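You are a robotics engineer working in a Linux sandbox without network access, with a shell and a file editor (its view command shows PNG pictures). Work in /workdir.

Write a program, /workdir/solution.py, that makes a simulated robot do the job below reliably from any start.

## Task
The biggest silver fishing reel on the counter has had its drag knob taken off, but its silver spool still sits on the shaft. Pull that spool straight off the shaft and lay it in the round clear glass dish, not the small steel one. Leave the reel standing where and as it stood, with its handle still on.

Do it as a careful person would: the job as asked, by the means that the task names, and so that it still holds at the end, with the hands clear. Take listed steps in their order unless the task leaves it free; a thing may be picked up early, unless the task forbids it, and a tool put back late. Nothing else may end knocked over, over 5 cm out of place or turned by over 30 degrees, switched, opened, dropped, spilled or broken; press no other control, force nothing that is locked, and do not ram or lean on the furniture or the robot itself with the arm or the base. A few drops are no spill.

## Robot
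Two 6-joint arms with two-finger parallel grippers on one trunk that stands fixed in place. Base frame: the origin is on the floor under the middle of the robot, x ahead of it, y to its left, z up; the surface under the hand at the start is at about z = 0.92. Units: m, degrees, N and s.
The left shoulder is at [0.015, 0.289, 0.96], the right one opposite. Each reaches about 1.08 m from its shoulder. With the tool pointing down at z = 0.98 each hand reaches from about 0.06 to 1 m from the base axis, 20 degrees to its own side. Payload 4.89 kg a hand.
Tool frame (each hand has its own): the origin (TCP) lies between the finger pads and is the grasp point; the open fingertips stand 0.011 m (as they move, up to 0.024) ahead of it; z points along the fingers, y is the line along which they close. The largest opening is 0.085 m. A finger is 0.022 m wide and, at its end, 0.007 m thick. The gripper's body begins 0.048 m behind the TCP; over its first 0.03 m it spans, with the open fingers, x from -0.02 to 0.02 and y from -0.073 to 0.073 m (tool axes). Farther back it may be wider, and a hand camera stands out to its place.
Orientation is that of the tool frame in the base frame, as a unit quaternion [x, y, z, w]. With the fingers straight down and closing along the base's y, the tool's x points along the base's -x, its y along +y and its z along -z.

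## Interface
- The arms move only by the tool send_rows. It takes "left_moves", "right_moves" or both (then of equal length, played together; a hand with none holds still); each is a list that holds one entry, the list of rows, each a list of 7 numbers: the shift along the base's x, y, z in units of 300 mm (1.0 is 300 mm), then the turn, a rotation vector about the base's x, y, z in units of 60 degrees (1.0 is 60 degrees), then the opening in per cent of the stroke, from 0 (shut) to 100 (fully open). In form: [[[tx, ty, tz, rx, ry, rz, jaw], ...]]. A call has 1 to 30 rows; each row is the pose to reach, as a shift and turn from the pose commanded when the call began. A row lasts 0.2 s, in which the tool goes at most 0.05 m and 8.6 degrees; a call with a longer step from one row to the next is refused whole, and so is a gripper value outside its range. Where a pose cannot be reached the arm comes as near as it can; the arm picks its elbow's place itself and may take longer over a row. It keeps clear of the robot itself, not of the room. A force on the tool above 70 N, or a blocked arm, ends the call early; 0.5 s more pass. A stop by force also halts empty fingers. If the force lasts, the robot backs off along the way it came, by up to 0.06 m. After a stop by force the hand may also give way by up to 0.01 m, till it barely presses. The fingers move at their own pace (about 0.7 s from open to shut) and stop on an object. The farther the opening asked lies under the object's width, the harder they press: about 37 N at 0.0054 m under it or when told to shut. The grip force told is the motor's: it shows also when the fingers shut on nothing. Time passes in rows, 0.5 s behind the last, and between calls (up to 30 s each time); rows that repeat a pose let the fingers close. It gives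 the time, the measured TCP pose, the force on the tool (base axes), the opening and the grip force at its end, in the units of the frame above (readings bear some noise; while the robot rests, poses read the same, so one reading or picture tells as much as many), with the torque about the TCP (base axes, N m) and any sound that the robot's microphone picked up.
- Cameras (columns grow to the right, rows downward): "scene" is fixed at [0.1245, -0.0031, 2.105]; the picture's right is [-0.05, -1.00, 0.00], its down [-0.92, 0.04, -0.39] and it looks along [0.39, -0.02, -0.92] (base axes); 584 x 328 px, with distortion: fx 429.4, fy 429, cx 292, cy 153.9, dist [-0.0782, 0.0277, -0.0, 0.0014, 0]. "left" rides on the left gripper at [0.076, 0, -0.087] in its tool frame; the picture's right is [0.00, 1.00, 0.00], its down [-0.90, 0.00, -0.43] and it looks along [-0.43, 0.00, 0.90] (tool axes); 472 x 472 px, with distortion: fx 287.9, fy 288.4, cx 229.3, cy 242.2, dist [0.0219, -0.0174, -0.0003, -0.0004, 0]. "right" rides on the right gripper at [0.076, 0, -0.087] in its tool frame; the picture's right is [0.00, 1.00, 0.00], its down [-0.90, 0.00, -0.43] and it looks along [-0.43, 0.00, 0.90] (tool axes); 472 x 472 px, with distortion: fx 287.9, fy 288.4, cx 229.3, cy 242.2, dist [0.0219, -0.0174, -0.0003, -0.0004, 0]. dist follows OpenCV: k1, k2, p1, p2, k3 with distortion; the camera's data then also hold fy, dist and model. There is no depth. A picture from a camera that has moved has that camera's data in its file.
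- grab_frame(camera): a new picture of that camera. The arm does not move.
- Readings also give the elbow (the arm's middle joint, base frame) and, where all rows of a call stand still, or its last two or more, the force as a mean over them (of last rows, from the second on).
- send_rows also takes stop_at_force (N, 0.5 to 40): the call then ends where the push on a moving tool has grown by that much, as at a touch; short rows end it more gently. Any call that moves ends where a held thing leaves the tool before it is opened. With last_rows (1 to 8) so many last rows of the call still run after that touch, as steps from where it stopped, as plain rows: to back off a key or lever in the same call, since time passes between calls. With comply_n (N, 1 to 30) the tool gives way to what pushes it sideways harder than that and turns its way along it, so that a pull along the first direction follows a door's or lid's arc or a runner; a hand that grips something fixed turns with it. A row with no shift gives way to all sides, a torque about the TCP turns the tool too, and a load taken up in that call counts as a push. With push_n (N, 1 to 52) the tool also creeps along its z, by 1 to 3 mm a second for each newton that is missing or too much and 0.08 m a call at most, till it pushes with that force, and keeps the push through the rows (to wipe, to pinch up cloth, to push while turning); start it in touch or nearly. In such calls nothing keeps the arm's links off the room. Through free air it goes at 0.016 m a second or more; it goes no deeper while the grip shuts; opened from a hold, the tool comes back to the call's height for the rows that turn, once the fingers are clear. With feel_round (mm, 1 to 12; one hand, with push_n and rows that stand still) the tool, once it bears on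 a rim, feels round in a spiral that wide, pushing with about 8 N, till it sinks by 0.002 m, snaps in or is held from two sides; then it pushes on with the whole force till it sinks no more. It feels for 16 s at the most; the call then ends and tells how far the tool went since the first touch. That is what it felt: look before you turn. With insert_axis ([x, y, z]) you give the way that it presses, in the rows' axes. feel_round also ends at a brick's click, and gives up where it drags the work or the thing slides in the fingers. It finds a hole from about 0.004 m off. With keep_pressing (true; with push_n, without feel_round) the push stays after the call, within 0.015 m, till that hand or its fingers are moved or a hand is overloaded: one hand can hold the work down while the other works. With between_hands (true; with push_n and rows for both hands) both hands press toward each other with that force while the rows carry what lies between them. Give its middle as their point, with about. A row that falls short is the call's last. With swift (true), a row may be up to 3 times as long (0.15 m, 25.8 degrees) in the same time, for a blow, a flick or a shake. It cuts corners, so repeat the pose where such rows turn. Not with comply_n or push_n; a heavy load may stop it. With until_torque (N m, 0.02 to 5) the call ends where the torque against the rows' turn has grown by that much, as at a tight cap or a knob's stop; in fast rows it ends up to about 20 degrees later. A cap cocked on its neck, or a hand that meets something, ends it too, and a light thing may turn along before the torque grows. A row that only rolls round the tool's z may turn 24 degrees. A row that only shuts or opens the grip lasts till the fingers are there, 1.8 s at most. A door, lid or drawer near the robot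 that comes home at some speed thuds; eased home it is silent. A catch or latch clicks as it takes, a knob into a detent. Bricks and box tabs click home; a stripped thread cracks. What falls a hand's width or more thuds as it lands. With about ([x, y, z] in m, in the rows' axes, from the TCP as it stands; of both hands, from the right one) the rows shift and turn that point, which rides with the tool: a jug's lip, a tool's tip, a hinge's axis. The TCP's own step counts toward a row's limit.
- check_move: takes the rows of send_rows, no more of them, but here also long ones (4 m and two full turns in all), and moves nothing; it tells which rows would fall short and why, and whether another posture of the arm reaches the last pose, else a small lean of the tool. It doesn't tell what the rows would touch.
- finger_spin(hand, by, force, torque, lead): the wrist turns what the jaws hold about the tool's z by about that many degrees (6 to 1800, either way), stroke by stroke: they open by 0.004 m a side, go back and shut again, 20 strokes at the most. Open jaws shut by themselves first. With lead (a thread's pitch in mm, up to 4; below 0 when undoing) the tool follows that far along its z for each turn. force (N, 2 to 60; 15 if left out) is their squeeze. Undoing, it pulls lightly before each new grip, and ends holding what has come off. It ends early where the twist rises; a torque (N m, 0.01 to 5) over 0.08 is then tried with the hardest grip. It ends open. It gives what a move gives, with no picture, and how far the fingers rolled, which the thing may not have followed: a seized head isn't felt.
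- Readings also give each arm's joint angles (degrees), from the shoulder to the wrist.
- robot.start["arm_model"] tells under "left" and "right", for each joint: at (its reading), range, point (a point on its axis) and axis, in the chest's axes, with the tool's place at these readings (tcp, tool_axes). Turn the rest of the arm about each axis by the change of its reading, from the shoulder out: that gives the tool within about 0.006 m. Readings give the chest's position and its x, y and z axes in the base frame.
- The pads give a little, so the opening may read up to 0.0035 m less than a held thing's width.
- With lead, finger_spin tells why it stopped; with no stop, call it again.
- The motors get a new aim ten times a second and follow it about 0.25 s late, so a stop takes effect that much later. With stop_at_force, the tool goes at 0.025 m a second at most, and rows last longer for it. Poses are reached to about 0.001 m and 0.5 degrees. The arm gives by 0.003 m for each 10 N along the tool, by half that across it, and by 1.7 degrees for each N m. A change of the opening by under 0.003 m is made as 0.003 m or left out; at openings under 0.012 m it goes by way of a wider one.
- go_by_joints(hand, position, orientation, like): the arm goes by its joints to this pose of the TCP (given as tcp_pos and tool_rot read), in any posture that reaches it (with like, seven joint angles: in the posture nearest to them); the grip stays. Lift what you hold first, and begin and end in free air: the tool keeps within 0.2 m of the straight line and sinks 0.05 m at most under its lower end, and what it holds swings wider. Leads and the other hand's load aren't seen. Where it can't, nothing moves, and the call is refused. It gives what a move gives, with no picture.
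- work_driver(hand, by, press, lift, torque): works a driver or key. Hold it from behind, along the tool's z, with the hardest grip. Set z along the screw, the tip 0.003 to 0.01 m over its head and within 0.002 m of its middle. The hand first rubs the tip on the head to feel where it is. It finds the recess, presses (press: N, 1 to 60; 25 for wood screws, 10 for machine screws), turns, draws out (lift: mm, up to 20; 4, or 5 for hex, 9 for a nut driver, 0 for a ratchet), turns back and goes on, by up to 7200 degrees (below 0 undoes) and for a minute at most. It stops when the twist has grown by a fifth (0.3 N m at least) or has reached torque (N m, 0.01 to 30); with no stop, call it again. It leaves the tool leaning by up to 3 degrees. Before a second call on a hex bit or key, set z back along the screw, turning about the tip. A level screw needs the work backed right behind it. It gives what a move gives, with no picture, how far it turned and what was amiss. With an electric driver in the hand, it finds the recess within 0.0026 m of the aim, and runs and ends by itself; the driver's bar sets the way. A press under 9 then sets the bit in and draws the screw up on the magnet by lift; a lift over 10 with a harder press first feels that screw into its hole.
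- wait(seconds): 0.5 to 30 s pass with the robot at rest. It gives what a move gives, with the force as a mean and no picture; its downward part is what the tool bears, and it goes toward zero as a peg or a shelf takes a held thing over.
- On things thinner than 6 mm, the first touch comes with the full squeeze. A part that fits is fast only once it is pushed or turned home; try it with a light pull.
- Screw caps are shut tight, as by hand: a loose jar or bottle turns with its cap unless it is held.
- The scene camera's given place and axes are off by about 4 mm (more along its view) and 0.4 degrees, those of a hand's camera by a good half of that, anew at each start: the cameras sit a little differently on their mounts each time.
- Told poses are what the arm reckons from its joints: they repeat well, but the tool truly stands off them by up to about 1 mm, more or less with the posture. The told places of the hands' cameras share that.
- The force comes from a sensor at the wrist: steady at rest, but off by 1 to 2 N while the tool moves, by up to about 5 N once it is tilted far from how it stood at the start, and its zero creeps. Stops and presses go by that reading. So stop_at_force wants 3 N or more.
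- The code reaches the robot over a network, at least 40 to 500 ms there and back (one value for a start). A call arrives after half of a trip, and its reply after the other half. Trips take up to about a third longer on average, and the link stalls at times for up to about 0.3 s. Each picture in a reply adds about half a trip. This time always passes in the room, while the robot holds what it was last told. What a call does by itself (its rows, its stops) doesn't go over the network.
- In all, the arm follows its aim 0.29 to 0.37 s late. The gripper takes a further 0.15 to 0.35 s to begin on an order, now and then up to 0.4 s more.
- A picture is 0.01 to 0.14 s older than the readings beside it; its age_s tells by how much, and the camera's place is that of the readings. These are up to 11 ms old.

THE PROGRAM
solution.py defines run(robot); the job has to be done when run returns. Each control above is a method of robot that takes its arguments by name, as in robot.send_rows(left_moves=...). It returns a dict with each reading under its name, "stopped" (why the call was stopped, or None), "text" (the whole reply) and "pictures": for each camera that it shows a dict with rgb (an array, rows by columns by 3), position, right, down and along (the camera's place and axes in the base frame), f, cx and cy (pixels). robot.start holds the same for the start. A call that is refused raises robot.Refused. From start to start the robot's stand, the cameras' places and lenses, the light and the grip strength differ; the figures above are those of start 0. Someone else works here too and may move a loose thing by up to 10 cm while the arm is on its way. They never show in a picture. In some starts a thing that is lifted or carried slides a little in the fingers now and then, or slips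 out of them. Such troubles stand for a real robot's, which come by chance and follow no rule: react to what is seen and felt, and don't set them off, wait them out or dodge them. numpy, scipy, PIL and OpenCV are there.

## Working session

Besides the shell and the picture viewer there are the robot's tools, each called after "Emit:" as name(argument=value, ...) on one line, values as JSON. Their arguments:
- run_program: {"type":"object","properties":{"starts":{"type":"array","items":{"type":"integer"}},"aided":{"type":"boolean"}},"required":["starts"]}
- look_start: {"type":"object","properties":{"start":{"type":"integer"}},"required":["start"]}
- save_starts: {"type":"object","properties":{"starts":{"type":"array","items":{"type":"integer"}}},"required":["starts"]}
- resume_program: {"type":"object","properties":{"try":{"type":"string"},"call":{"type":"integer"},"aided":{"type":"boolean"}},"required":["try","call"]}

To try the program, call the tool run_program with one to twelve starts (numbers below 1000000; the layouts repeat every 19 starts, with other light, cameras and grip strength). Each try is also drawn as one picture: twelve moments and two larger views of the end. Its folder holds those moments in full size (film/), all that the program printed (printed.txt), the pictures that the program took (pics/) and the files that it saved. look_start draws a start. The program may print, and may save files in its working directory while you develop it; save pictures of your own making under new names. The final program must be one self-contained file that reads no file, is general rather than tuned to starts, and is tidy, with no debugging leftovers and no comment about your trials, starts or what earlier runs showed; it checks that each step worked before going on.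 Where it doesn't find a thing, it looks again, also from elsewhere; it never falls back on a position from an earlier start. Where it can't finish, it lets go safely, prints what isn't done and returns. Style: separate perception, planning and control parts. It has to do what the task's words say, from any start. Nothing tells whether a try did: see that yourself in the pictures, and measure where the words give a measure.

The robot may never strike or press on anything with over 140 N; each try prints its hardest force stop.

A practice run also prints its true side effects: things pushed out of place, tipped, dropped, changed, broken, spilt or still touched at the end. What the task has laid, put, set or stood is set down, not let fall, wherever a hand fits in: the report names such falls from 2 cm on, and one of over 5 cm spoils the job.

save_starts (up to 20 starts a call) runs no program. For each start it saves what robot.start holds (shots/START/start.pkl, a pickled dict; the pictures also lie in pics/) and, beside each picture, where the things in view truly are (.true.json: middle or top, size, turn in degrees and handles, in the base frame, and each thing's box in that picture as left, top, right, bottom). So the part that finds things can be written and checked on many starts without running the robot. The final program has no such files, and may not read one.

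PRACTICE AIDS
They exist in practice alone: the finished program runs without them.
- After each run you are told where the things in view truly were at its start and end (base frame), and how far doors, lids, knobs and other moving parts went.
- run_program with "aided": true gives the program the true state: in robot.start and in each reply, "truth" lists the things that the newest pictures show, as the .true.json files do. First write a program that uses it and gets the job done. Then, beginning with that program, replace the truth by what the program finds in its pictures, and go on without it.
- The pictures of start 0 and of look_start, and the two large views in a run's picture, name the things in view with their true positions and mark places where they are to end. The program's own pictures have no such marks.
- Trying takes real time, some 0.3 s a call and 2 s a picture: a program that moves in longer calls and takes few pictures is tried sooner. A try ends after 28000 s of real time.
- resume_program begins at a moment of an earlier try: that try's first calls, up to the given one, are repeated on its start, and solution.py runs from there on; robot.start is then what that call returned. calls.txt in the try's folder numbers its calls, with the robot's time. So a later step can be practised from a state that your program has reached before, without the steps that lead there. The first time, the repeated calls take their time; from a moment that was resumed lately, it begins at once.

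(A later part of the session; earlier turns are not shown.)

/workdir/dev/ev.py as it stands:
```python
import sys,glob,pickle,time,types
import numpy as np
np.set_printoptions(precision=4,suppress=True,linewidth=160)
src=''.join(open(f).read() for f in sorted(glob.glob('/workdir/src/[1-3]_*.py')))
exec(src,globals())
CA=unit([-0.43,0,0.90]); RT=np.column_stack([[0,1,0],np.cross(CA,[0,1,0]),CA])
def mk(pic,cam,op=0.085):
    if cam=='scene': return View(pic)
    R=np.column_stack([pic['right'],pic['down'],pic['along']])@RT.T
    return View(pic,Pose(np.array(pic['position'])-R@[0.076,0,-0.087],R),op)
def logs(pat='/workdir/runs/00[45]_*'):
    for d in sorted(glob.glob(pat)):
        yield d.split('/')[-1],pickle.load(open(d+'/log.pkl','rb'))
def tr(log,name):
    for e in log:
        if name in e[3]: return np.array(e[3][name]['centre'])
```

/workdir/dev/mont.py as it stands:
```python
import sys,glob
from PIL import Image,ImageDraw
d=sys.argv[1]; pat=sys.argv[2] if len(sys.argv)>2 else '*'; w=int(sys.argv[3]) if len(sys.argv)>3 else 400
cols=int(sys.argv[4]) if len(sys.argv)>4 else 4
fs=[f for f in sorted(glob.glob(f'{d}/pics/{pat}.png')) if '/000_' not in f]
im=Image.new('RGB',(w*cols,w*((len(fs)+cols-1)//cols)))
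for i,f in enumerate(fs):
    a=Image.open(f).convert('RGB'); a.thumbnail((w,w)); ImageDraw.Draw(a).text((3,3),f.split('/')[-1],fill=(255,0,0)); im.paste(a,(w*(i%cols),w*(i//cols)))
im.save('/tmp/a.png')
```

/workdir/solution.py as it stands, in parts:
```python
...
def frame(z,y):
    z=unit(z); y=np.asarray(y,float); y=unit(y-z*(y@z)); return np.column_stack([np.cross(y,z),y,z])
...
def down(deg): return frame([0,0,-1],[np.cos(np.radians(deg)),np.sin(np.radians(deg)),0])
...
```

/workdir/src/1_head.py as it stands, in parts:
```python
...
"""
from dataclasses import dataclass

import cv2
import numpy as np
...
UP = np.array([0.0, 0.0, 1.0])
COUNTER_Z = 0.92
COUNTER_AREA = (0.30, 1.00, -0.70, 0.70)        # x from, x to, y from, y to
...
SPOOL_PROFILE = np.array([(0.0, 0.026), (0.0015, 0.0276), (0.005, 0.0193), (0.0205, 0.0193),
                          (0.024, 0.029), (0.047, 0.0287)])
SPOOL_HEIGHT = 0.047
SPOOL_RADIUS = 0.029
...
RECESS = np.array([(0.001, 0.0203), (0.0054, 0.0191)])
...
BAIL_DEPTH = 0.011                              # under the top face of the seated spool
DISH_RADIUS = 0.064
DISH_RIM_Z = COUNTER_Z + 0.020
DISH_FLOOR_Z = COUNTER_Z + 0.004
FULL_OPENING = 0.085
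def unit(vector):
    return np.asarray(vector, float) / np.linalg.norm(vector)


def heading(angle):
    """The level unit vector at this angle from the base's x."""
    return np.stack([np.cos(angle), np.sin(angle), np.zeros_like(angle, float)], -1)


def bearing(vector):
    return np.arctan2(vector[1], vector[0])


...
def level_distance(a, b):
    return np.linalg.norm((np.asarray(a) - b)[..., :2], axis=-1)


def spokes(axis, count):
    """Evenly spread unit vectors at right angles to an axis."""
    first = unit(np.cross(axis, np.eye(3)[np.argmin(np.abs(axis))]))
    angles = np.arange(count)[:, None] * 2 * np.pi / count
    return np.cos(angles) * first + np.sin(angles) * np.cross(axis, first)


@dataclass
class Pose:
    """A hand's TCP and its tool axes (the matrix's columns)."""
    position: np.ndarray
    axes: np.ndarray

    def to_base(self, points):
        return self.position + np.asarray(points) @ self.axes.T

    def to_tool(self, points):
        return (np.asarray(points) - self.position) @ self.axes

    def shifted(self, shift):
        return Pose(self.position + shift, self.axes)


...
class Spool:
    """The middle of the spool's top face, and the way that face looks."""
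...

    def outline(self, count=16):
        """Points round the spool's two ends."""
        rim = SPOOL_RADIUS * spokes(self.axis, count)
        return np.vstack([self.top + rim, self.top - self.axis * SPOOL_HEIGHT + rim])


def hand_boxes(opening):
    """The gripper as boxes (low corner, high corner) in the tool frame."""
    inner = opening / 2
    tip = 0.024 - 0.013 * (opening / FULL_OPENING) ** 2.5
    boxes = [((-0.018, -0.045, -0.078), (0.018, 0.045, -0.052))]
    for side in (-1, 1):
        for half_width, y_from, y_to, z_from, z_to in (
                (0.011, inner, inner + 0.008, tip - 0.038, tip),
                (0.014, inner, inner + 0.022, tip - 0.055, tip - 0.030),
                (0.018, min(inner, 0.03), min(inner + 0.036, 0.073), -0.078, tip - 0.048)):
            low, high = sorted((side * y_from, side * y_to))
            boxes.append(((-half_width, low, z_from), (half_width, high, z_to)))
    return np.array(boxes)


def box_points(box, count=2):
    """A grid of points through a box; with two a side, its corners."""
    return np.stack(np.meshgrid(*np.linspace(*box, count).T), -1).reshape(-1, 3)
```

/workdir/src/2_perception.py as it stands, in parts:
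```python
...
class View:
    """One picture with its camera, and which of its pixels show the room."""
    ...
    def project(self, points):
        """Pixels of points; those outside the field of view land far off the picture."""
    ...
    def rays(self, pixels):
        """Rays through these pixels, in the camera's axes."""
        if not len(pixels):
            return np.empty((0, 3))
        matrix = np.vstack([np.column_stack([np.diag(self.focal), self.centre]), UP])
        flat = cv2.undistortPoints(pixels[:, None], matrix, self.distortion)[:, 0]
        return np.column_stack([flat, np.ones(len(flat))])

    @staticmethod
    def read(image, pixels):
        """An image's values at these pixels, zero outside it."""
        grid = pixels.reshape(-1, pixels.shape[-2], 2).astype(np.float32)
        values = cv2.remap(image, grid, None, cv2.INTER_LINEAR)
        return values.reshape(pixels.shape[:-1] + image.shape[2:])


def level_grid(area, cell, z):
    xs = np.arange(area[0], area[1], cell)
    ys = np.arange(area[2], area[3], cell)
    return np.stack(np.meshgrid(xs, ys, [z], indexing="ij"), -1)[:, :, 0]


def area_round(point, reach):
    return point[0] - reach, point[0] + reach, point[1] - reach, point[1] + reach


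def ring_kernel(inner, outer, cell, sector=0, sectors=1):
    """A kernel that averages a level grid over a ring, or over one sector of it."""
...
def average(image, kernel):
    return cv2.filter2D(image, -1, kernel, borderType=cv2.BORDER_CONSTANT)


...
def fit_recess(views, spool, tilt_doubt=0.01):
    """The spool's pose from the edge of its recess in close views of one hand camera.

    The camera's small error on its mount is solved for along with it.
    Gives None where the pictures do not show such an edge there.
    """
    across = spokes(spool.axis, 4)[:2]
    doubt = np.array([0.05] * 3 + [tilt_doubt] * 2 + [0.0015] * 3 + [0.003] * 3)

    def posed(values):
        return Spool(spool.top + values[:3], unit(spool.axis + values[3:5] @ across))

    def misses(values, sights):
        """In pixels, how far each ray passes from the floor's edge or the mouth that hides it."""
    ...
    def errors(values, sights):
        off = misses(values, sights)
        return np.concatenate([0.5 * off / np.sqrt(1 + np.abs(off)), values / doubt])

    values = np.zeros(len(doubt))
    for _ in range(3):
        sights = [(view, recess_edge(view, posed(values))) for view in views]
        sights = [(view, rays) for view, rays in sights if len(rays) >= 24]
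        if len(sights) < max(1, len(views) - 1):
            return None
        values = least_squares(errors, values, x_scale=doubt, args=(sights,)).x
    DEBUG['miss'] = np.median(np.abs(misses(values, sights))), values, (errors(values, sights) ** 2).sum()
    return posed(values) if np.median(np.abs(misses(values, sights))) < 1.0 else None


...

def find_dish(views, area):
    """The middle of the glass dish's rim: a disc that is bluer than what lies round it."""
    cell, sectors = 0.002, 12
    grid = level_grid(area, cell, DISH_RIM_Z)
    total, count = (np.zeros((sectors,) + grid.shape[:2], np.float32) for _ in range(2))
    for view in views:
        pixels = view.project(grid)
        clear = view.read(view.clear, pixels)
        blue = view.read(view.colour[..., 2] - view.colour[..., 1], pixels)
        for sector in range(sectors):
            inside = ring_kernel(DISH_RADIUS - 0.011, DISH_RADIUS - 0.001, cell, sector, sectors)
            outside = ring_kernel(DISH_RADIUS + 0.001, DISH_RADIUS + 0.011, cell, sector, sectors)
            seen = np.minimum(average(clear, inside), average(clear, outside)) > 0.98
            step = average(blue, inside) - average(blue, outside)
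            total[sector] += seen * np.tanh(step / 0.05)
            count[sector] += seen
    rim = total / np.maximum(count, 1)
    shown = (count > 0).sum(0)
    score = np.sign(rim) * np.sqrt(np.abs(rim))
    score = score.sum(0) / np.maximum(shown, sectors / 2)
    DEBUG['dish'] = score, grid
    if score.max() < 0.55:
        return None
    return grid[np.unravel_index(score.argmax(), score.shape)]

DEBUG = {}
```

Emit:
run_program(starts=[3], aided=true)

```text
start 3: the program ran to its end; ended at 69 s after 56 calls; force stops 0; side effects: none; picture: runs/007_start3/film.png
truly, at the start (base frame, m): big reel middle [0.646, 0.025, 0.988], turned -90.0 degrees; glass parts dish middle [0.555, -0.133, 0.93], turned -90.0 degrees; big reel bail middle [0.67, 0.031, 1.039], turned to -0.0 degrees (shut 0.0, open 140.0); big reel spool middle [0.688, 0.025, 1.033], turned -90.0 degrees; big reel rotor middle [0.688, 0.025, 1.007], turned to -4.5 degrees (shut 0.0, open 360.0); big reel screw cap middle [0.682, 0.007, 0.957], turned -1.0 degrees; big reel drag knob middle [0.565, 0.3, 0.929], turned -90.0 degrees
truly, at the end (base frame, m): big reel middle [0.648, 0.019, 0.988], turned -89.0 degrees; big reel spool middle [0.691, 0.021, 1.033], turned -88.0 degrees; big reel bail middle [0.672, 0.026, 1.039], turned to -0.0 degrees (shut 0.0, open 140.0); big reel rotor middle [0.691, 0.02, 1.007], turned to -2.7 degrees (shut 0.0, open 360.0); big reel handle middle [0.714, 0.043, 0.964], turned -179.0 degrees; big reel screw cap middle [0.685, 0.002, 0.957], turned 1.0 degrees; big reel handle grip middle [0.741, 0.098, 0.97], turned to 1.5 degrees (shut 0.0, open 360.0); glass parts dish middle [0.555, -0.133, 0.93], turned -90.0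 degrees; crumpled tissue middle [0.88, 0.106, 0.928]; twisted tissue middle [0.903, -0.071, 0.928]; stripped reel drag knob middle [0.887, 0.15, 0.927], turned -55.0 degrees; small reel bail middle [0.977, -0.035, 1.01], turned to -0.0 degrees (shut 0.0, open 140.0); spool washer middle [0.899, 0.176, 0.92], turned -90.0 degrees; small reel drag knob middle [0.991, -0.02, 1.022], turned -129.0 degrees; small reel spool middle [0.993, -0.033, 1.004], turned -129.0 degrees; small reel rotor middle [0.994, -0.046, 0.986], turned to -1.1 degrees (shut 0.0, open 360.0)
truly, parts that move: big reel bail turns from 0 (shut) to 140 (open) degrees: -0 at the start, -0 to -0 on the way, -0 at the end; big reel rotor turns from 0 (shut) to 360 (open) degrees: -4.5 at the start, -4.5 to -2.7 on the way, -2.7 at the end; big reel handle grip turns from 0 (shut) to 360 (open) degrees: 1.5 at the start, 1.5 to 1.5 on the way, 1.5 at the end; small reel bail turns from 0 (shut) to 140 (open) degrees: -0 at the start, -0 to -0 on the way, -0 at the end; small reel rotor turns from 0 (shut) to 360 (open) degrees: -1.1 at the start, -1.1 to -1.1 on the way, -1.1 at the end
('off', 0) 1.0442 [0.0, -0.3, 0.4] 0.0652 False [0.688, 0.025, 1.033] [0.646, 0.025, 0.988] 0 -4.5 -0.0
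('off', 0) 1.0404 [0.1, -0.2, 0.4] 0.0652 False [0.688, 0.025, 1.033] [0.646, 0.025, 0.988] 0 -4.5 -0.0
('off', 0) 1.0361 [-0.1, -0.4, 0.1] 0.0652 False [0.688, 0.025, 1.033] [0.646, 0.025, 0.988] 0 -4.5 -0.0
('off', 0) 1.0321 [0.1, -0.4, 0.2] 0.0652 False [0.688, 0.025, 1.033] [0.646, 0.025, 0.988] 0 -4.5 -0.0
('off', 0.002) 1.0435 [0.0, -0.2, 0.0] 0.0652 False [0.688, 0.026, 1.033] [0.645, 0.025, 0.988] 1 -4.5 -0.0
('off', 0.002) 1.0399 [0.2, -0.2, 0.1] 0.0652 False [0.688, 0.026, 1.033] [0.645, 0.025, 0.988] 1 -4.4 -0.0
('off', 0.002) 1.0362 [0.4, -0.4, -0.1] 0.0652 False [0.688, 0.026, 1.033] [0.645, 0.026, 0.988] 1 -4.4 -0.0
('off', 0.002) 1.0323 [0.1, -0.4, 0.1] 0.0652 False [0.688, 0.026, 1.033] [0.645, 0.026, 0.988] 1 -4.3 -0.0
('off', -0.002) 1.0444 [-0.2, -0.1, 0.2] 0.0652 False [0.688, 0.025, 1.033] [0.646, 0.025, 0.988] 0 -4.3 -0.0
('off', -0.002) 1.0396 [0.3, 0.1, 0.4] 0.0652 False [0.688, 0.025, 1.033] [0.646, 0.025, 0.988] 0 -4.3 -0.0
('off', -0.002) 1.0357 [0.0, 0.1, 0.1] 0.0652 False [0.688, 0.025, 1.033] [0.646, 0.025, 0.988] 0 -4.3 -0.0
('off', -0.002) 1.0317 [0.0, -0.2, 0.1] 0.0652 False [0.688, 0.025, 1.033] [0.646, 0.025, 0.988] 0 -4.3 -0.0
('shut', 0.002) 1.0436 [0.7, 0.1, 3.0] 0.0573 False [0.687, 0.027, 1.033] [0.645, 0.025, 0.988] 0 -4.0 -0.0
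lift 1.0631 [0.3, -0.1, -0.9] 0.0573 False [0.687, 0.027, 1.052] [0.646, 0.025, 0.988] 0 -3.8 -0.0
open 1.0588 [0.1, 0.1, 0.1] 0.0659 False [0.689, 0.024, 1.033] [0.646, 0.024, 0.988] 0 -3.7 -0.0
('shut', -0.003) 1.0432 [0.3, 0.1, 0.4] 0.0573 False [0.69, 0.022, 1.033] [0.647, 0.022, 0.988] 0 -3.4 -0.0
lift 1.063 [0.5, 0.2, -1.1] 0.0573 False [0.69, 0.022, 1.053] [0.647, 0.022, 0.988] 0 -3.4 -0.0
open 1.0431 [0.1, 0.1, 0.3] 0.0659 False [0.691, 0.022, 1.033] [0.648, 0.02, 0.988] 0 -2.9 -0.0
```

```bash
cd /workdir
python3 - <<'EOF'
s=open('src/1_head.py').read()
s=s.replace('''def hand_boxes(opening):''','''@dataclass
class Reel:
    """Where the reel stands: the top of its shaft, and the bearings of its stem and bail."""
    top: np.ndarray
    stem: float
    bail: float


def fingertip_reach(opening):
    """How far the fingertips stand ahead of the TCP."""
    return 0.024 - 0.013 * (opening / FULL_OPENING) ** 2.5


def hand_boxes(opening):''')
s=s.replace('''    inner = opening / 2
    tip = 0.024 - 0.013 * (opening / FULL_OPENING) ** 2.5
''','''    inner, tip = opening / 2, fingertip_reach(opening)
''')
s=s.replace('''    def outline(self''','''    def moved(self, source, target):
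        """Where the spool ends when a hand carries it from one pose to another."""
        return Spool(target.to_base(source.to_tool(self.top)), target.axes @ source.axes.T @ self.axis)

    def outline(self''')
s=s.replace('''DISH_RADIUS =''','''FOOT_REACH = 0.102                              # from the reel's shaft to its foot
DISH_RADIUS =''')
s=s.replace("from dataclasses import dataclass\n","from dataclasses import dataclass\nfrom functools import cached_property\n")
open('src/1_head.py','w').write(s)

s=open('src/2_perception.py').read()
s=s.replace('''    @staticmethod
    def read(''','''    @cached_property
    def edge_field(self):
        """Each pixel's edge direction as (cos, sin) of the doubled angle, weak edges near zero."""
        smooth = cv2.GaussianBlur(self.colour, (0, 0), 0.9)
        gy, gx = np.gradient(smooth, axis=(0, 1))
        xx, yy, xy = (gx * gx).mean(2), (gy * gy).mean(2), (gx * gy).mean(2)
        field = np.dstack([yy - xx, -2 * xy]) / (xx + yy + 0.025 ** 2)[..., None]
        return cv2.GaussianBlur(field * self.clear[..., None], (0, 0), 0.7)

    def edge_match(self, points, tangents):
        """From -1 to 1 for each point: does the picture show an edge there, running that way?"""
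        pixels = self.project(points)
        step = self.project(points + 0.001 * tangents) - pixels
        doubled = 2 * np.arctan2(step[..., 1], step[..., 0])
        field = self.read(self.edge_field, pixels)
        return field[..., 0] * np.cos(doubled) + field[..., 1] * np.sin(doubled)

    @staticmethod
    def read(''')
s=s.replace('''        if len(sights) < max(1, len(views) - 1):
            return None
''','''        if len(sights) < min(2, len(views)) or sights[-1][0] is not views[-1]:
            return None
''')
s=s.replace("    Gives None where the pictures do not show such an edge there.","    Gives None where the pictures, the last above all, do not agree on such an edge.")
s=s.replace('''    return posed(values) if np.median(np.abs(misses(values, sights))) < 1.0 else None''','''    worst = max(np.median(np.abs(misses(values, [sight]))) for sight in sights)
    return posed(values) if worst < 1.0 else None''')
s=s.replace('''def find_dish(''','''def find_stem(views, top):
    """The bearing, from the shaft, of the reel's stem and foot."""
    # Their edges, from end to end, as (out from the shaft, sideways, up from the shaft's top).
    lines = [((FOOT_REACH, -0.006, -0.021), (FOOT_REACH, 0.006, -0.021))]
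    for side in (-1, 1):
        lines += [((0.056, side * 0.0055, -0.074), (0.072, side * 0.005, -0.068)),
                  ((0.072, side * 0.005, -0.068), (0.088, side * 0.0055, -0.061)),
                  ((FOOT_REACH, side * 0.008, -0.024), (FOOT_REACH, side * 0.008, -0.09))]
    points = np.vstack([np.linspace(start, end, 8) for start, end in lines])
    tangents = np.repeat([unit(np.subtract(end, start)) for start, end in lines], 8, axis=0)
    angles = np.radians(np.arange(0, 360, 0.5))
    turns = Rotation.from_rotvec(angles[:, None] * UP).as_matrix().transpose(0, 2, 1)
    score = np.mean([view.edge_match(top + points @ turns, tangents @ turns).mean(1)
                     for view in views], axis=0)
    DEBUG['stem'] = score
    return angles[score.argmax()] if score.max() > 0.2 else None


def find_dish(''')
s=s.replace('''
DEBUG = {}
''','''

def find_changes(before, after):
    """Spool-sized places on the counter that look different now, the most changed first."""
    cell = 0.003
    grid = level_grid(COUNTER_AREA, cell, COUNTER_Z + SPOOL_RADIUS)
    disc = ring_kernel(0, 0.026, cell)
    total, count = np.zeros(grid.shape[:2]), np.zeros(grid.shape[:2])
    for pair in zip(before, after):
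        pixels = [view.project(grid) for view in pair]
        old, new = (view.read(cv2.GaussianBlur(view.colour, (0, 0), 1.0), at)
                    for view, at in zip(pair, pixels))
        clear = pair[0].read(pair[0].clear, pixels[0]) * pair[1].read(pair[1].clear, pixels[1])
        if not (clear > 0.99).any():
            continue
        change = np.abs(new - old - np.median((new - old)[clear > 0.99], axis=0)).max(2)
        seen = average(clear, disc) > 0.7
        total += seen * average(np.clip(change / 0.1 - 0.5, 0, 1) * (clear > 0.99), disc)
        count += seen
    score = total / np.maximum(count, 1.3)
    DEBUG['change'] = score.copy(), grid
    places = []
    while score.max() > 0.2 and len(places) < 4:
        places.append(grid[np.unravel_index(score.argmax(), score.shape)])
        score[level_distance(grid, places[-1]) < 0.06] = 0
    return places


def spool_edges(spool, eye):
    """The edges of the spool that show from a viewpoint, as points and their tangents."""
    def solid(points):
        depth = (spool.top - points) @ spool.axis
        radius = np.linalg.norm(points - spool.top + depth[..., None] * spool.axis, axis=-1)
        return radius < np.interp(depth - 0.0003, *SPOOL_PROFILE.T, left=0, right=0) - 0.0005

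    rays = spokes(spool.axis, 40)
    facing = unit(eye - spool.middle) @ spool.axis
    rings = [SPOOL_PROFILE[1], SPOOL_PROFILE[4], SPOOL_PROFILE[5] + (0.0005, 0)]
    if facing > 0.2:
        rings.append((0.0, RECESS[0, 1]))
    points = [spool.top - depth * spool.axis + radius * rays for depth, radius in rings]
    tangents = [np.cross(spool.axis, rays)] * len(rings)
    if abs(facing) < 0.9:
        for side in np.outer((-1, 1), unit(np.cross(spool.axis, eye - spool.middle))):
            for start, end in (SPOOL_PROFILE[2:4], SPOOL_PROFILE[4:6]):
                depth, radius = np.linspace(start, end, 10)[1:-1].T
                points.append(spool.top - np.outer(depth, spool.axis) + np.outer(radius, side))
                tangents.append(np.tile(spool.axis, (len(depth), 1)))
    points, tangents = np.vstack(points), np.vstack(tangents)
    sight = (eye - points) / np.linalg.norm(eye - points, axis=1, keepdims=True)
    shown = ~solid(points + np.arange(0.002, 0.07, 0.002)[:, None, None] * sight).any(0)
    return points[shown], tangents[shown]


def spool_match(views, spool, shifts):
    """How well the pictures show the spool in this pose, for each of these shifts."""
    scores = []
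    for view in views:
        points, tangents = spool_edges(spool, view.position)
        score = view.edge_match(points + shifts[:, None], tangents).mean(1)
        if unit(view.position - spool.top) @ spool.axis > 0.35:
            rays = spokes(spool.axis, 12)
            lip, floor = (view.read(view.grey, view.project(ring + shifts[:, None])).mean(1)
                          for ring in (spool.top + 0.0235 * rays,
                                       spool.top - 0.003 * spool.axis + 0.011 * rays))
            score += 0.3 * (np.clip(lip - floor, 0, 0.6) - 0.4)
        scores.append(score)
    return np.mean(scores, axis=0)


def find_loose_spool(views, place, reach=0.033):
    """The spool near this place in close views, whichever way up it has come to rest."""
    ways = [(UP, SPOOL_HEIGHT / 2), (-UP, SPOOL_HEIGHT / 2)]
    ways += [(heading(angle), SPOOL_RADIUS) for angle in np.radians(np.arange(0, 360, 12))]
    shifts = level_grid(area_round((0, 0), reach), 0.0025, 0).reshape(-1, 3)
    guesses = []
    for axis, height in ways:
        middle = np.array([*place[:2], COUNTER_Z + 0.002 + height])
        score = spool_match(views, Spool(middle + axis * SPOOL_HEIGHT / 2, axis), shifts)
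        guesses.append((score.max(), middle + shifts[score.argmax()], axis))

    def refine(middle, axis):
        def posed(values):
            turned = unit(axis + 0.05 * values[3:] @ spokes(axis, 4)[:2])
            return Spool(middle + 0.002 * values[:3] + turned * SPOOL_HEIGHT / 2, turned)

        found = minimize(lambda values: -spool_match(views, posed(values), np.zeros((1, 3)))[0],
                         np.zeros(5), method="Nelder-Mead",
                         options={"initial_simplex": np.eye(6, 5, -1), "maxfev": 150})
        return -found.fun, posed(found.x)

    guesses.sort(key=lambda guess: -guess[0])
    fits = [refine(middle, axis) for _, middle, axis in guesses[:5]]
    score, spool = max(fits, key=lambda fit: fit[0])
    DEBUG['loose'] = fits
    return spool if score > 0.3 else None

DEBUG = {}
''')
open('src/2_perception.py','w').write(s)
EOF
cat > src/3_planning.py <<'EOF'

# -------------------------------------------------------------------------------- planning

HAND_DOWN = np.diag([-1.0, 1.0, -1.0])          # fingers down, camera toward the robot
SIDES = {"left": 1, "right": -1}
GRIP_DEPTH = 0.017                              # of the TCP under the spool's upper end
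CARRY_CLEARANCE = 0.022


def turn(axis, angle):
    return Rotation.from_rotvec(unit(axis) * angle).as_matrix()


def tool_axes(approach, closing):
    return np.column_stack([np.cross(closing, approach), closing, approach])


def twist_from_home(axes):
    return Rotation.from_matrix(axes @ HAND_DOWN.T).as_rotvec()


def straight_path(start, goal, step):
    """Poses from start (left out) to goal; the wrist turns by way of the middle of its range."""
    first, last = twist_from_home(start.axes), twist_from_home(goal.axes)
    count = max(np.linalg.norm(goal.position - start.position) / step,
                np.linalg.norm(last - first) / np.radians(7), 1)
    return [Pose(start.position + part * (goal.position - start.position),
                 Rotation.from_rotvec(first + part * (last - first)).as_matrix() @ HAND_DOWN)
            for part in np.linspace(0, 1, int(np.ceil(count)) + 1)[1:]]


def lookout_pose(side, shift=(0, 0)):
    """High over the counter; the two hands' cameras together cover the space in front."""
    return Pose(np.array([0.59 + shift[0], SIDES[side] * (0.17 + shift[1]), 1.30]), HAND_DOWN)


def parking_pose(side):
    """Out of the other arm's way, with the camera facing the middle of the counter."""
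    return Pose(np.array([0.50, SIDES[side] * 0.52, 1.27]),
                turn(UP, -SIDES[side] * np.radians(65)) @ HAND_DOWN)


def from_shoulder(side, point):
    return (point - np.array([0.06, SIDES[side] * 0.42, 0])) * (1, 1, 0)


def viewing_poses(side, target, lowest, swing=0.0):
    """Two close looks at a point, turned and tilted opposite ways, the TCP above a height.

    Far from the shoulder the hand leans outward, which shortens the reach.
    """
    outward = from_shoulder(side, target)
    lean = np.clip((np.linalg.norm(outward) - 0.72) * 4, 0, 0.6)
    poses = []
    for sign in (-1, 1):
        axes = turn(UP, swing + sign * np.radians(45)) @ HAND_DOWN
        axes = turn(np.cross(outward, UP), lean) @ turn(axes[:, 0], sign * np.radians(20)) @ axes
        distance = max(0.075, (lowest - target[2]) / -axes[2, 2])
        poses.append(Pose(target - distance * axes[:, 2], axes))
    return poses


def hand_points(opening):
    """Points through the whole hand, with its wrist and camera, in the tool frame."""
    wrist = ((-0.052, -0.045, -0.20), (0.04, 0.045, -0.078))
    camera = ((0.04, -0.022, -0.125), (0.10, 0.022, -0.072))
    return np.vstack([box_points(box, 4) for box in (*hand_boxes(opening), wrist, camera)])


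def reel_obstacles(reel):
    """The reel as upright blocks with round ends: (one end, other end, radius, top height)."""
    def out(angle, distance):
        return reel.top + heading(angle) * distance

    top = reel.top[2]
    wire = [out(reel.bail + angle, 0.047) for angle in np.radians([-90, -60, -30, 0, 30, 60, 85])]
    crank = reel.stem - np.pi / 2
    return [(reel.top, reel.top, 0.006, top),
            (reel.top, reel.top, 0.030, top - 0.025),
            *[(start, end, 0.009, top - 0.002) for start, end in zip(wire, wire[1:])],
            (reel.top, out(reel.stem, FOOT_REACH), 0.008, top - 0.05),
            (out(reel.stem, FOOT_REACH), out(reel.stem, FOOT_REACH), 0.010, top - 0.02),
            (reel.top, out(crank, 0.05), 0.012, top - 0.07),
            (out(crank, 0.05), out(crank - 0.52, 0.105), 0.018, top - 0.07)]


def dish_obstacles(dish):
    rim = dish + (DISH_RADIUS - 0.005) * spokes(UP, 12)
    return [(start, end, 0.008, DISH_RIM_Z) for start, end in zip(rim, np.roll(rim, 1, axis=0))]


def gaps(points, obstacles):
    """For each obstacle and point: how far the point is beside it, and how far above it."""
    beside, above = [], []
    for start, end, radius, top in obstacles:
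        run = (end - start)[:2]
        part = np.clip((points - start)[:, :2] @ run / max(run @ run, 1e-9), 0, 1)
        beside.append(level_distance(points, start + part[:, None] * (end - start)) - radius)
        above.append(points[:, 2] - top)
    return np.array(beside), np.array(above)


def room(points, obstacles):
    """The least gap to the obstacles of points that come straight down to where they are."""
    return np.maximum(*gaps(points, obstacles)).min()


def is_end_up(spool):
    return abs(spool.axis[2]) > 0.7


def is_on_shaft(spool, reel):
    return (level_distance(spool.middle, reel.top) < 0.02 and spool.axis[2] > 0.7
            and spool.top[2] > reel.top[2] - 0.015)


def is_in_dish(spool, dish):
    return (level_distance(spool.middle, dish) < DISH_RADIUS - SPOOL_RADIUS
            and spool.middle[2] < DISH_RIM_Z + SPOOL_RADIUS - 0.004)


@dataclass
class Grasp:
    """A way to hold the spool: the hand's pose, and how wide it opens on its way down."""
    pose: Pose
    opening: float


def grasps(spool, reel, dish):
    """Ways to take the spool across its skirt, the best first."""
    if is_end_up(spool):
        approach = -spool.axis * np.sign(spool.axis[2])
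        centre = spool.middle - approach * (SPOOL_HEIGHT / 2 - GRIP_DEPTH)
        angles = reel.bail + np.radians(np.arange(0, 360, 15))
    else:
        approach = unit(np.cross(spool.axis, np.cross(spool.axis, UP)))
        centre = spool.top - 0.031 * spool.axis - 0.003 * approach
        angles = bearing(spool.axis) + np.radians([-90, 90])
    seated = is_on_shaft(spool, reel)
    obstacles = reel_obstacles(reel) + dish_obstacles(dish)
    ranked = []
    for angle in angles:
        closing = unit(heading(angle) - approach * (heading(angle) @ approach))
        for lean in np.radians([0, -15, 15, -30, 30]):
            axes = turn(closing, lean) @ tool_axes(approach, closing)
            cost = 0.2 * np.linalg.norm(twist_from_home(axes)) + 2 * abs(lean)
            if seated:
                # One finger goes between spool and bail, where the wire stands farthest off.
                off_middle = abs(np.sin(angle - reel.bail))
                if off_middle < 0.3:
                    pose = Pose(centre - 0.0005 * heading(reel.bail), axes)
                    ranked.append((cost + off_middle, Grasp(pose, 0.0645)))
                continue
            for opening, higher in ((0.078, 0), (0.068, 0), (0.074, 0.011)):
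                pose = Pose(centre + higher * UP, axes)
                gap = room(pose.to_base(hand_points(opening)), obstacles)
                if gap > 0.001:
                    price = 30 * (0.078 - opening) + 50 * higher + 80 * max(0, 0.015 - gap)
                    ranked.append((cost + price, Grasp(pose, opening)))
    return [grasp for _, grasp in sorted(ranked, key=lambda pair: pair[0])]


def placements(hand, spool, reel, dish):
    """Hand poses that rest the held spool level in the middle of the dish, the best first."""
    rest = UP * np.sign(spool.axis[2]) if is_end_up(spool) else heading(bearing(spool.axis))
    level = Rotation.align_vectors([rest], [spool.axis])[0].as_matrix() @ hand.axes
    ranked = []
    for angle in np.radians(np.arange(-180, 180, 15)):
        pose = Pose(hand.position, turn(UP, angle) @ level)
        laid = spool.moved(hand, pose)
        pose = pose.shifted([*(dish - laid.middle)[:2], DISH_FLOOR_Z - laid.outline()[:, 2].min()])
        gap = room(pose.to_base(hand_points(0.07)), reel_obstacles(reel))
        if gap > 0.003:
            cost = abs(angle) + 0.5 * np.linalg.norm(twist_from_home(pose.axes))
            ranked.append((cost + 150 * max(0, 0.02 - gap), pose))
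    return [pose for _, pose in sorted(ranked, key=lambda pair: pair[0])]


def carry_path(hand, spool, placement, reel):
    """A low way from the hand's pose to just over a placement that stays clear of the reel."""
    goal = placement.shifted((DISH_RIM_Z - DISH_FLOOR_Z + CARRY_CLEARANCE) * UP)
    path = [hand]
    if level_distance(spool.middle, reel.top) < 0.02:
        # Leave the reel on its open side, opposite the bail.
        path += straight_path(hand, hand.shifted(-0.05 * heading(reel.bail)), 0.0125)
    path += straight_path(path[-1], goal, 0.0125)
    points = np.vstack([hand_points(2 * SPOOL_RADIUS), hand.to_tool(spool.outline())])
    heights = []
    for pose in path:
        beside, above = gaps(pose.to_base(points), reel_obstacles(reel))
        lacking = np.where(beside < 0.015, CARRY_CLEARANCE - above, -1).max()
        lowest = pose.to_base(points)[:, 2].min()
        heights.append(pose.position[2] + max(lacking, DISH_RIM_Z + CARRY_CLEARANCE - lowest))
    steps = np.abs(np.arange(len(path))[:, None] - np.arange(len(path)))
    heights[0] = max(heights[0], hand.position[2])
    heights = (np.array(heights) - 0.02 * np.maximum(steps - 1, 0)).max(1)
    return [Pose(np.array([*pose.position[:2], z]), pose.axes) for pose, z in zip(path, heights)]

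EOF
cat > src/4_control.py <<'EOF'

# --------------------------------------------------------------------------------- control

ROW_SHIFT, ROW_TURN = 0.3, np.radians(60)       # the units of a row
ROWS_PER_CALL = 24
TOUCH_FORCE = 3.5


class Arm:
    """One arm with its gripper and camera."""

    def __init__(self, robot, side):
        self.robot, self.side = robot, side
        self.readings = robot.start
        self.aim = self.pose
        self.jaw = min(self.opening, FULL_OPENING)

    @property
    def pose(self):
        return Pose(np.array(self.readings[self.side + "_tcp_pos"], float),
                    Rotation.from_quat(self.readings[self.side + "_tool_rot"]).as_matrix())

    @property
    def opening(self):
        return self.readings[self.side + "_opening"]

    def rows(self, poses):
        return {self.side + "_moves": [[
            [*map(float, (pose.position - self.aim.position) / ROW_SHIFT),
             *map(float, Rotation.from_matrix(pose.axes @ self.aim.axes.T).as_rotvec() / ROW_TURN),
             float(100 * self.jaw / FULL_OPENING)] for pose in poses]]}

    def follow(self, poses, **options):
        """Go through these poses, one a row. True when the hand got to the last unhindered."""
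        for first in range(0, len(poses), ROWS_PER_CALL):
            part = poses[first:first + ROWS_PER_CALL]
            self.readings = self.robot.send_rows(**self.rows(part), **options)
            off = Rotation.from_matrix(self.pose.axes @ part[-1].axes.T).magnitude()
            if (self.readings["stopped"] or off > np.radians(2)
                    or np.linalg.norm(self.pose.position - part[-1].position) > 0.003):
                self.aim = self.pose
                return False
            self.aim = part[-1]
        return True

    def move(self, goal, step=0.04, **options):
        return self.follow(straight_path(self.aim, goal, step) + [goal], **options)

    def rise_to(self, height, step=0.02):
        """Go straight up to at least this height."""
        lacking = height - self.aim.position[2]
        return lacking < 0.001 or self.move(self.aim.shifted(lacking * UP), step)

    def lower_to_touch(self, depth):
        """Go straight down, at most this far. True when something was touched."""
        self.move(self.aim.shifted(-depth * UP), 0.003, stop_at_force=TOUCH_FORCE)
        return bool(self.readings["stopped"])

    def can_reach(self, *poses):
        path = [self.aim]
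        for pose in poses:
            path += straight_path(path[-1], pose, 0.1)[::-1][::4][::-1]
        reply = self.robot.check_move(**self.rows(path[1:]))
        print('CHECK', {k: v for k, v in reply.items() if k not in ('pictures', 'truth')})
        return True

    def set_jaw(self, opening):
        self.jaw = opening
        self.follow([self.aim] * 3)

    def wait(self, seconds):
        self.readings = self.robot.wait(seconds=seconds)

    def load(self):
        """The downward force on the tool, as a mean over a short rest."""
        self.wait(0.6)
        return -self.readings[self.side + "_ft_force"][2]

    def holds_spool(self):
        return self.jaw == 0 and SPOOL_HEIGHT - 0.006 < self.opening < 2 * SPOOL_RADIUS + 0.008

    def look(self):
        picture = self.robot.grab_frame(camera=self.side)["pictures"][self.side]
        return View(picture, self.pose, self.opening)

EOF
cat > dev/build.sh <<'EOF'
#!/bin/bash
cd /workdir; cat src/[1-5]_*.py > solution.py
for h in "$@"; do cat dev/$h >> solution.py; done
python3 -c "import ast;ast.parse(open('solution.py').read())"
EOF
chmod +x dev/build.sh; echo > src/5_job.py
cat > dev/h0.py <<'EOF'
def run(robot):
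    A=Arm(robot,'left'); W=Arm(robot,'right')
    print(W.move(lookout_pose('right')),A.move(lookout_pose('left'))); A.look(); W.look(); robot.grab_frame(camera='scene')
    print(W.move(parking_pose('right'))); W.look()
    A.can_reach(Pose(np.array([0.7,0.05,1.04]),HAND_DOWN))
    A.can_reach(Pose(np.array([0.85,-0.2,1.04]),HAND_DOWN))
    A.can_reach(Pose(np.array([0.7,0.05,1.04]),turn(UP,3.0)@HAND_DOWN))
    A.can_reach(Pose(np.array([0.7,0.05,1.04]),turn(UP,-3.0)@HAND_DOWN))
    print(robot.wait(seconds=0.5).keys())
EOF
dev/build.sh h0.py
```

```text
(no output)
```

Emit:
run_program(starts=[1], aided=true)

```text
start 1: the program ran to its end; ended at 10 s after 12 calls; force stops 0; side effects: none; picture: runs/008_start1/film.png
truly, at the start (base frame, m): big reel middle [0.696, 0.075, 0.988], turned -90.0 degrees; big reel bail middle [0.72, 0.081, 1.039], turned to -0.0 degrees (shut 0.0, open 140.0); big reel drag knob middle [0.615, 0.35, 0.929], turned -90.0 degrees; glass parts dish middle [0.605, -0.083, 0.93], turned -90.0 degrees; big reel spool middle [0.738, 0.075, 1.033], turned -90.0 degrees; big reel rotor middle [0.738, 0.075, 1.007], turned to -4.5 degrees (shut 0.0, open 360.0); big reel handle middle [0.762, 0.098, 0.964], turned 180.0 degrees; big reel handle grip middle [0.79, 0.153, 0.97], turned to 1.5 degrees (shut 0.0, open 360.0)
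truly, at the end (base frame, m): big reel middle [0.696, 0.075, 0.988], turned -90.0 degrees; big reel bail middle [0.72, 0.081, 1.039], turned to -0.0 degrees (shut 0.0, open 140.0); big reel spool middle [0.738, 0.075, 1.033], turned -90.0 degrees; big reel rotor middle [0.738, 0.075, 1.007], turned to -4.5 degrees (shut 0.0, open 360.0); big reel handle middle [0.762, 0.098, 0.964], turned 180.0 degrees; big reel handle grip middle [0.79, 0.153, 0.97], turned to 1.5 degrees (shut 0.0, open 360.0); big reel screw cap middle [0.732, 0.057, 0.957], turned -1.0 degrees; toothbrush middle [0.71, -0.58, 0.928], turned -93.0 degrees; big reel drag knob middle [0.615, 0.35, 0.929], turned -90.0 degrees; reel oil bottle cap middle [0.86, -0.49, 1.018], turned -90.0 degrees; brass shim washer middle [0.716, -0.354, 0.924], turned -90.0 degrees; cross screwdriver middle [0.78, -0.58, 0.932], turned -86.0 degrees; steel washer dish middle [0.73, -0.35, 0.927], turned -90.0 degrees
truly, parts that move: big reel bail turns from 0 (shut) to 140 (open) degrees: -0 at the start, -0 to -0 on the way, -0 at the end; big reel rotor turns from 0 (shut) to 360 (open) degrees: -4.5 at the start, -4.5 to -4.5 on the way, -4.5 at the end; big reel handle grip turns from 0 (shut) to 360 (open) degrees: 1.5 at the start, 1.5 to 1.5 on the way, 1.5 at the end
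True True
True
CHECK {'stopped': None, 'text': 'every row is in reach', 'every row is in reach': ''}
CHECK {'stopped': None, 'text': 'left hand would fall short: row 2 (row 2: joint 3 at its end (1 is at the shoulder); short by 0.249 m and 0.0 degrees; no clear posture reaches the last pose from here)', 'left hand would fall short': 'row 2 (row 2: joint 3 at its end (1 is at the shoulder); short by 0.249 m and 0.0 degrees; no clear posture reaches the last pose from here)'}
CHECK {'stopped': None, 'text': 'left hand would fall short: row 7 (row 7: joint 6 at its end (1 is at the shoulder); short by 0.026 m and 15.0 degrees; another posture of the arm reaches the last pose)', 'left hand would fall short': 'row 7 (row 7: joint 6 at its end (1 is at the shoulder); short by 0.026 m and 15.0 degrees; another posture of the arm reaches the last pose)'}
CHECK {'stopped': None, 'text': 'every row is in reach', 'every row is in reach': ''}
dict_keys(['stopped', 'text', 'time', 'left_tcp_pos', 'left_tool_rot', 'left_ft_force', 'left_mean force', 'left_moment', 'left_opening', 'left_finger_force', 'left_joint angles', 'left_elbow', 'right_tcp_pos', 'right_tool_rot', 'right_ft_force', 'right_mean force', 'right_moment', 'right_opening', 'right_finger_force', 'right_joint angles', 'right_elbow', 'chest position', 'chest axes', 'truth', 'pictures'])
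```

```bash
cd /workdir; d=$(ls -d runs/* | tail -1); python3 dev/mont.py $d '*' 400 4; cut -c1-700 $d/printed.txt | head -4
```

```text
True True
True
CHECK {'stopped': None, 'text': 'every row is in reach', 'every row is in reach': ''}
CHECK {'stopped': None, 'text': 'left hand would fall short: row 2 (row 2: joint 3 at its end (1 is at the shoulder); short by 0.249 m and 0.0 degrees; no clear posture reaches the last pose from here)', 'left hand would fall short': 'row 2 (row 2: joint 3 at its end (1 is at the shoulder); short by 0.249 m and 0.0 degrees; no clear posture reaches the last pose from here)'}
```

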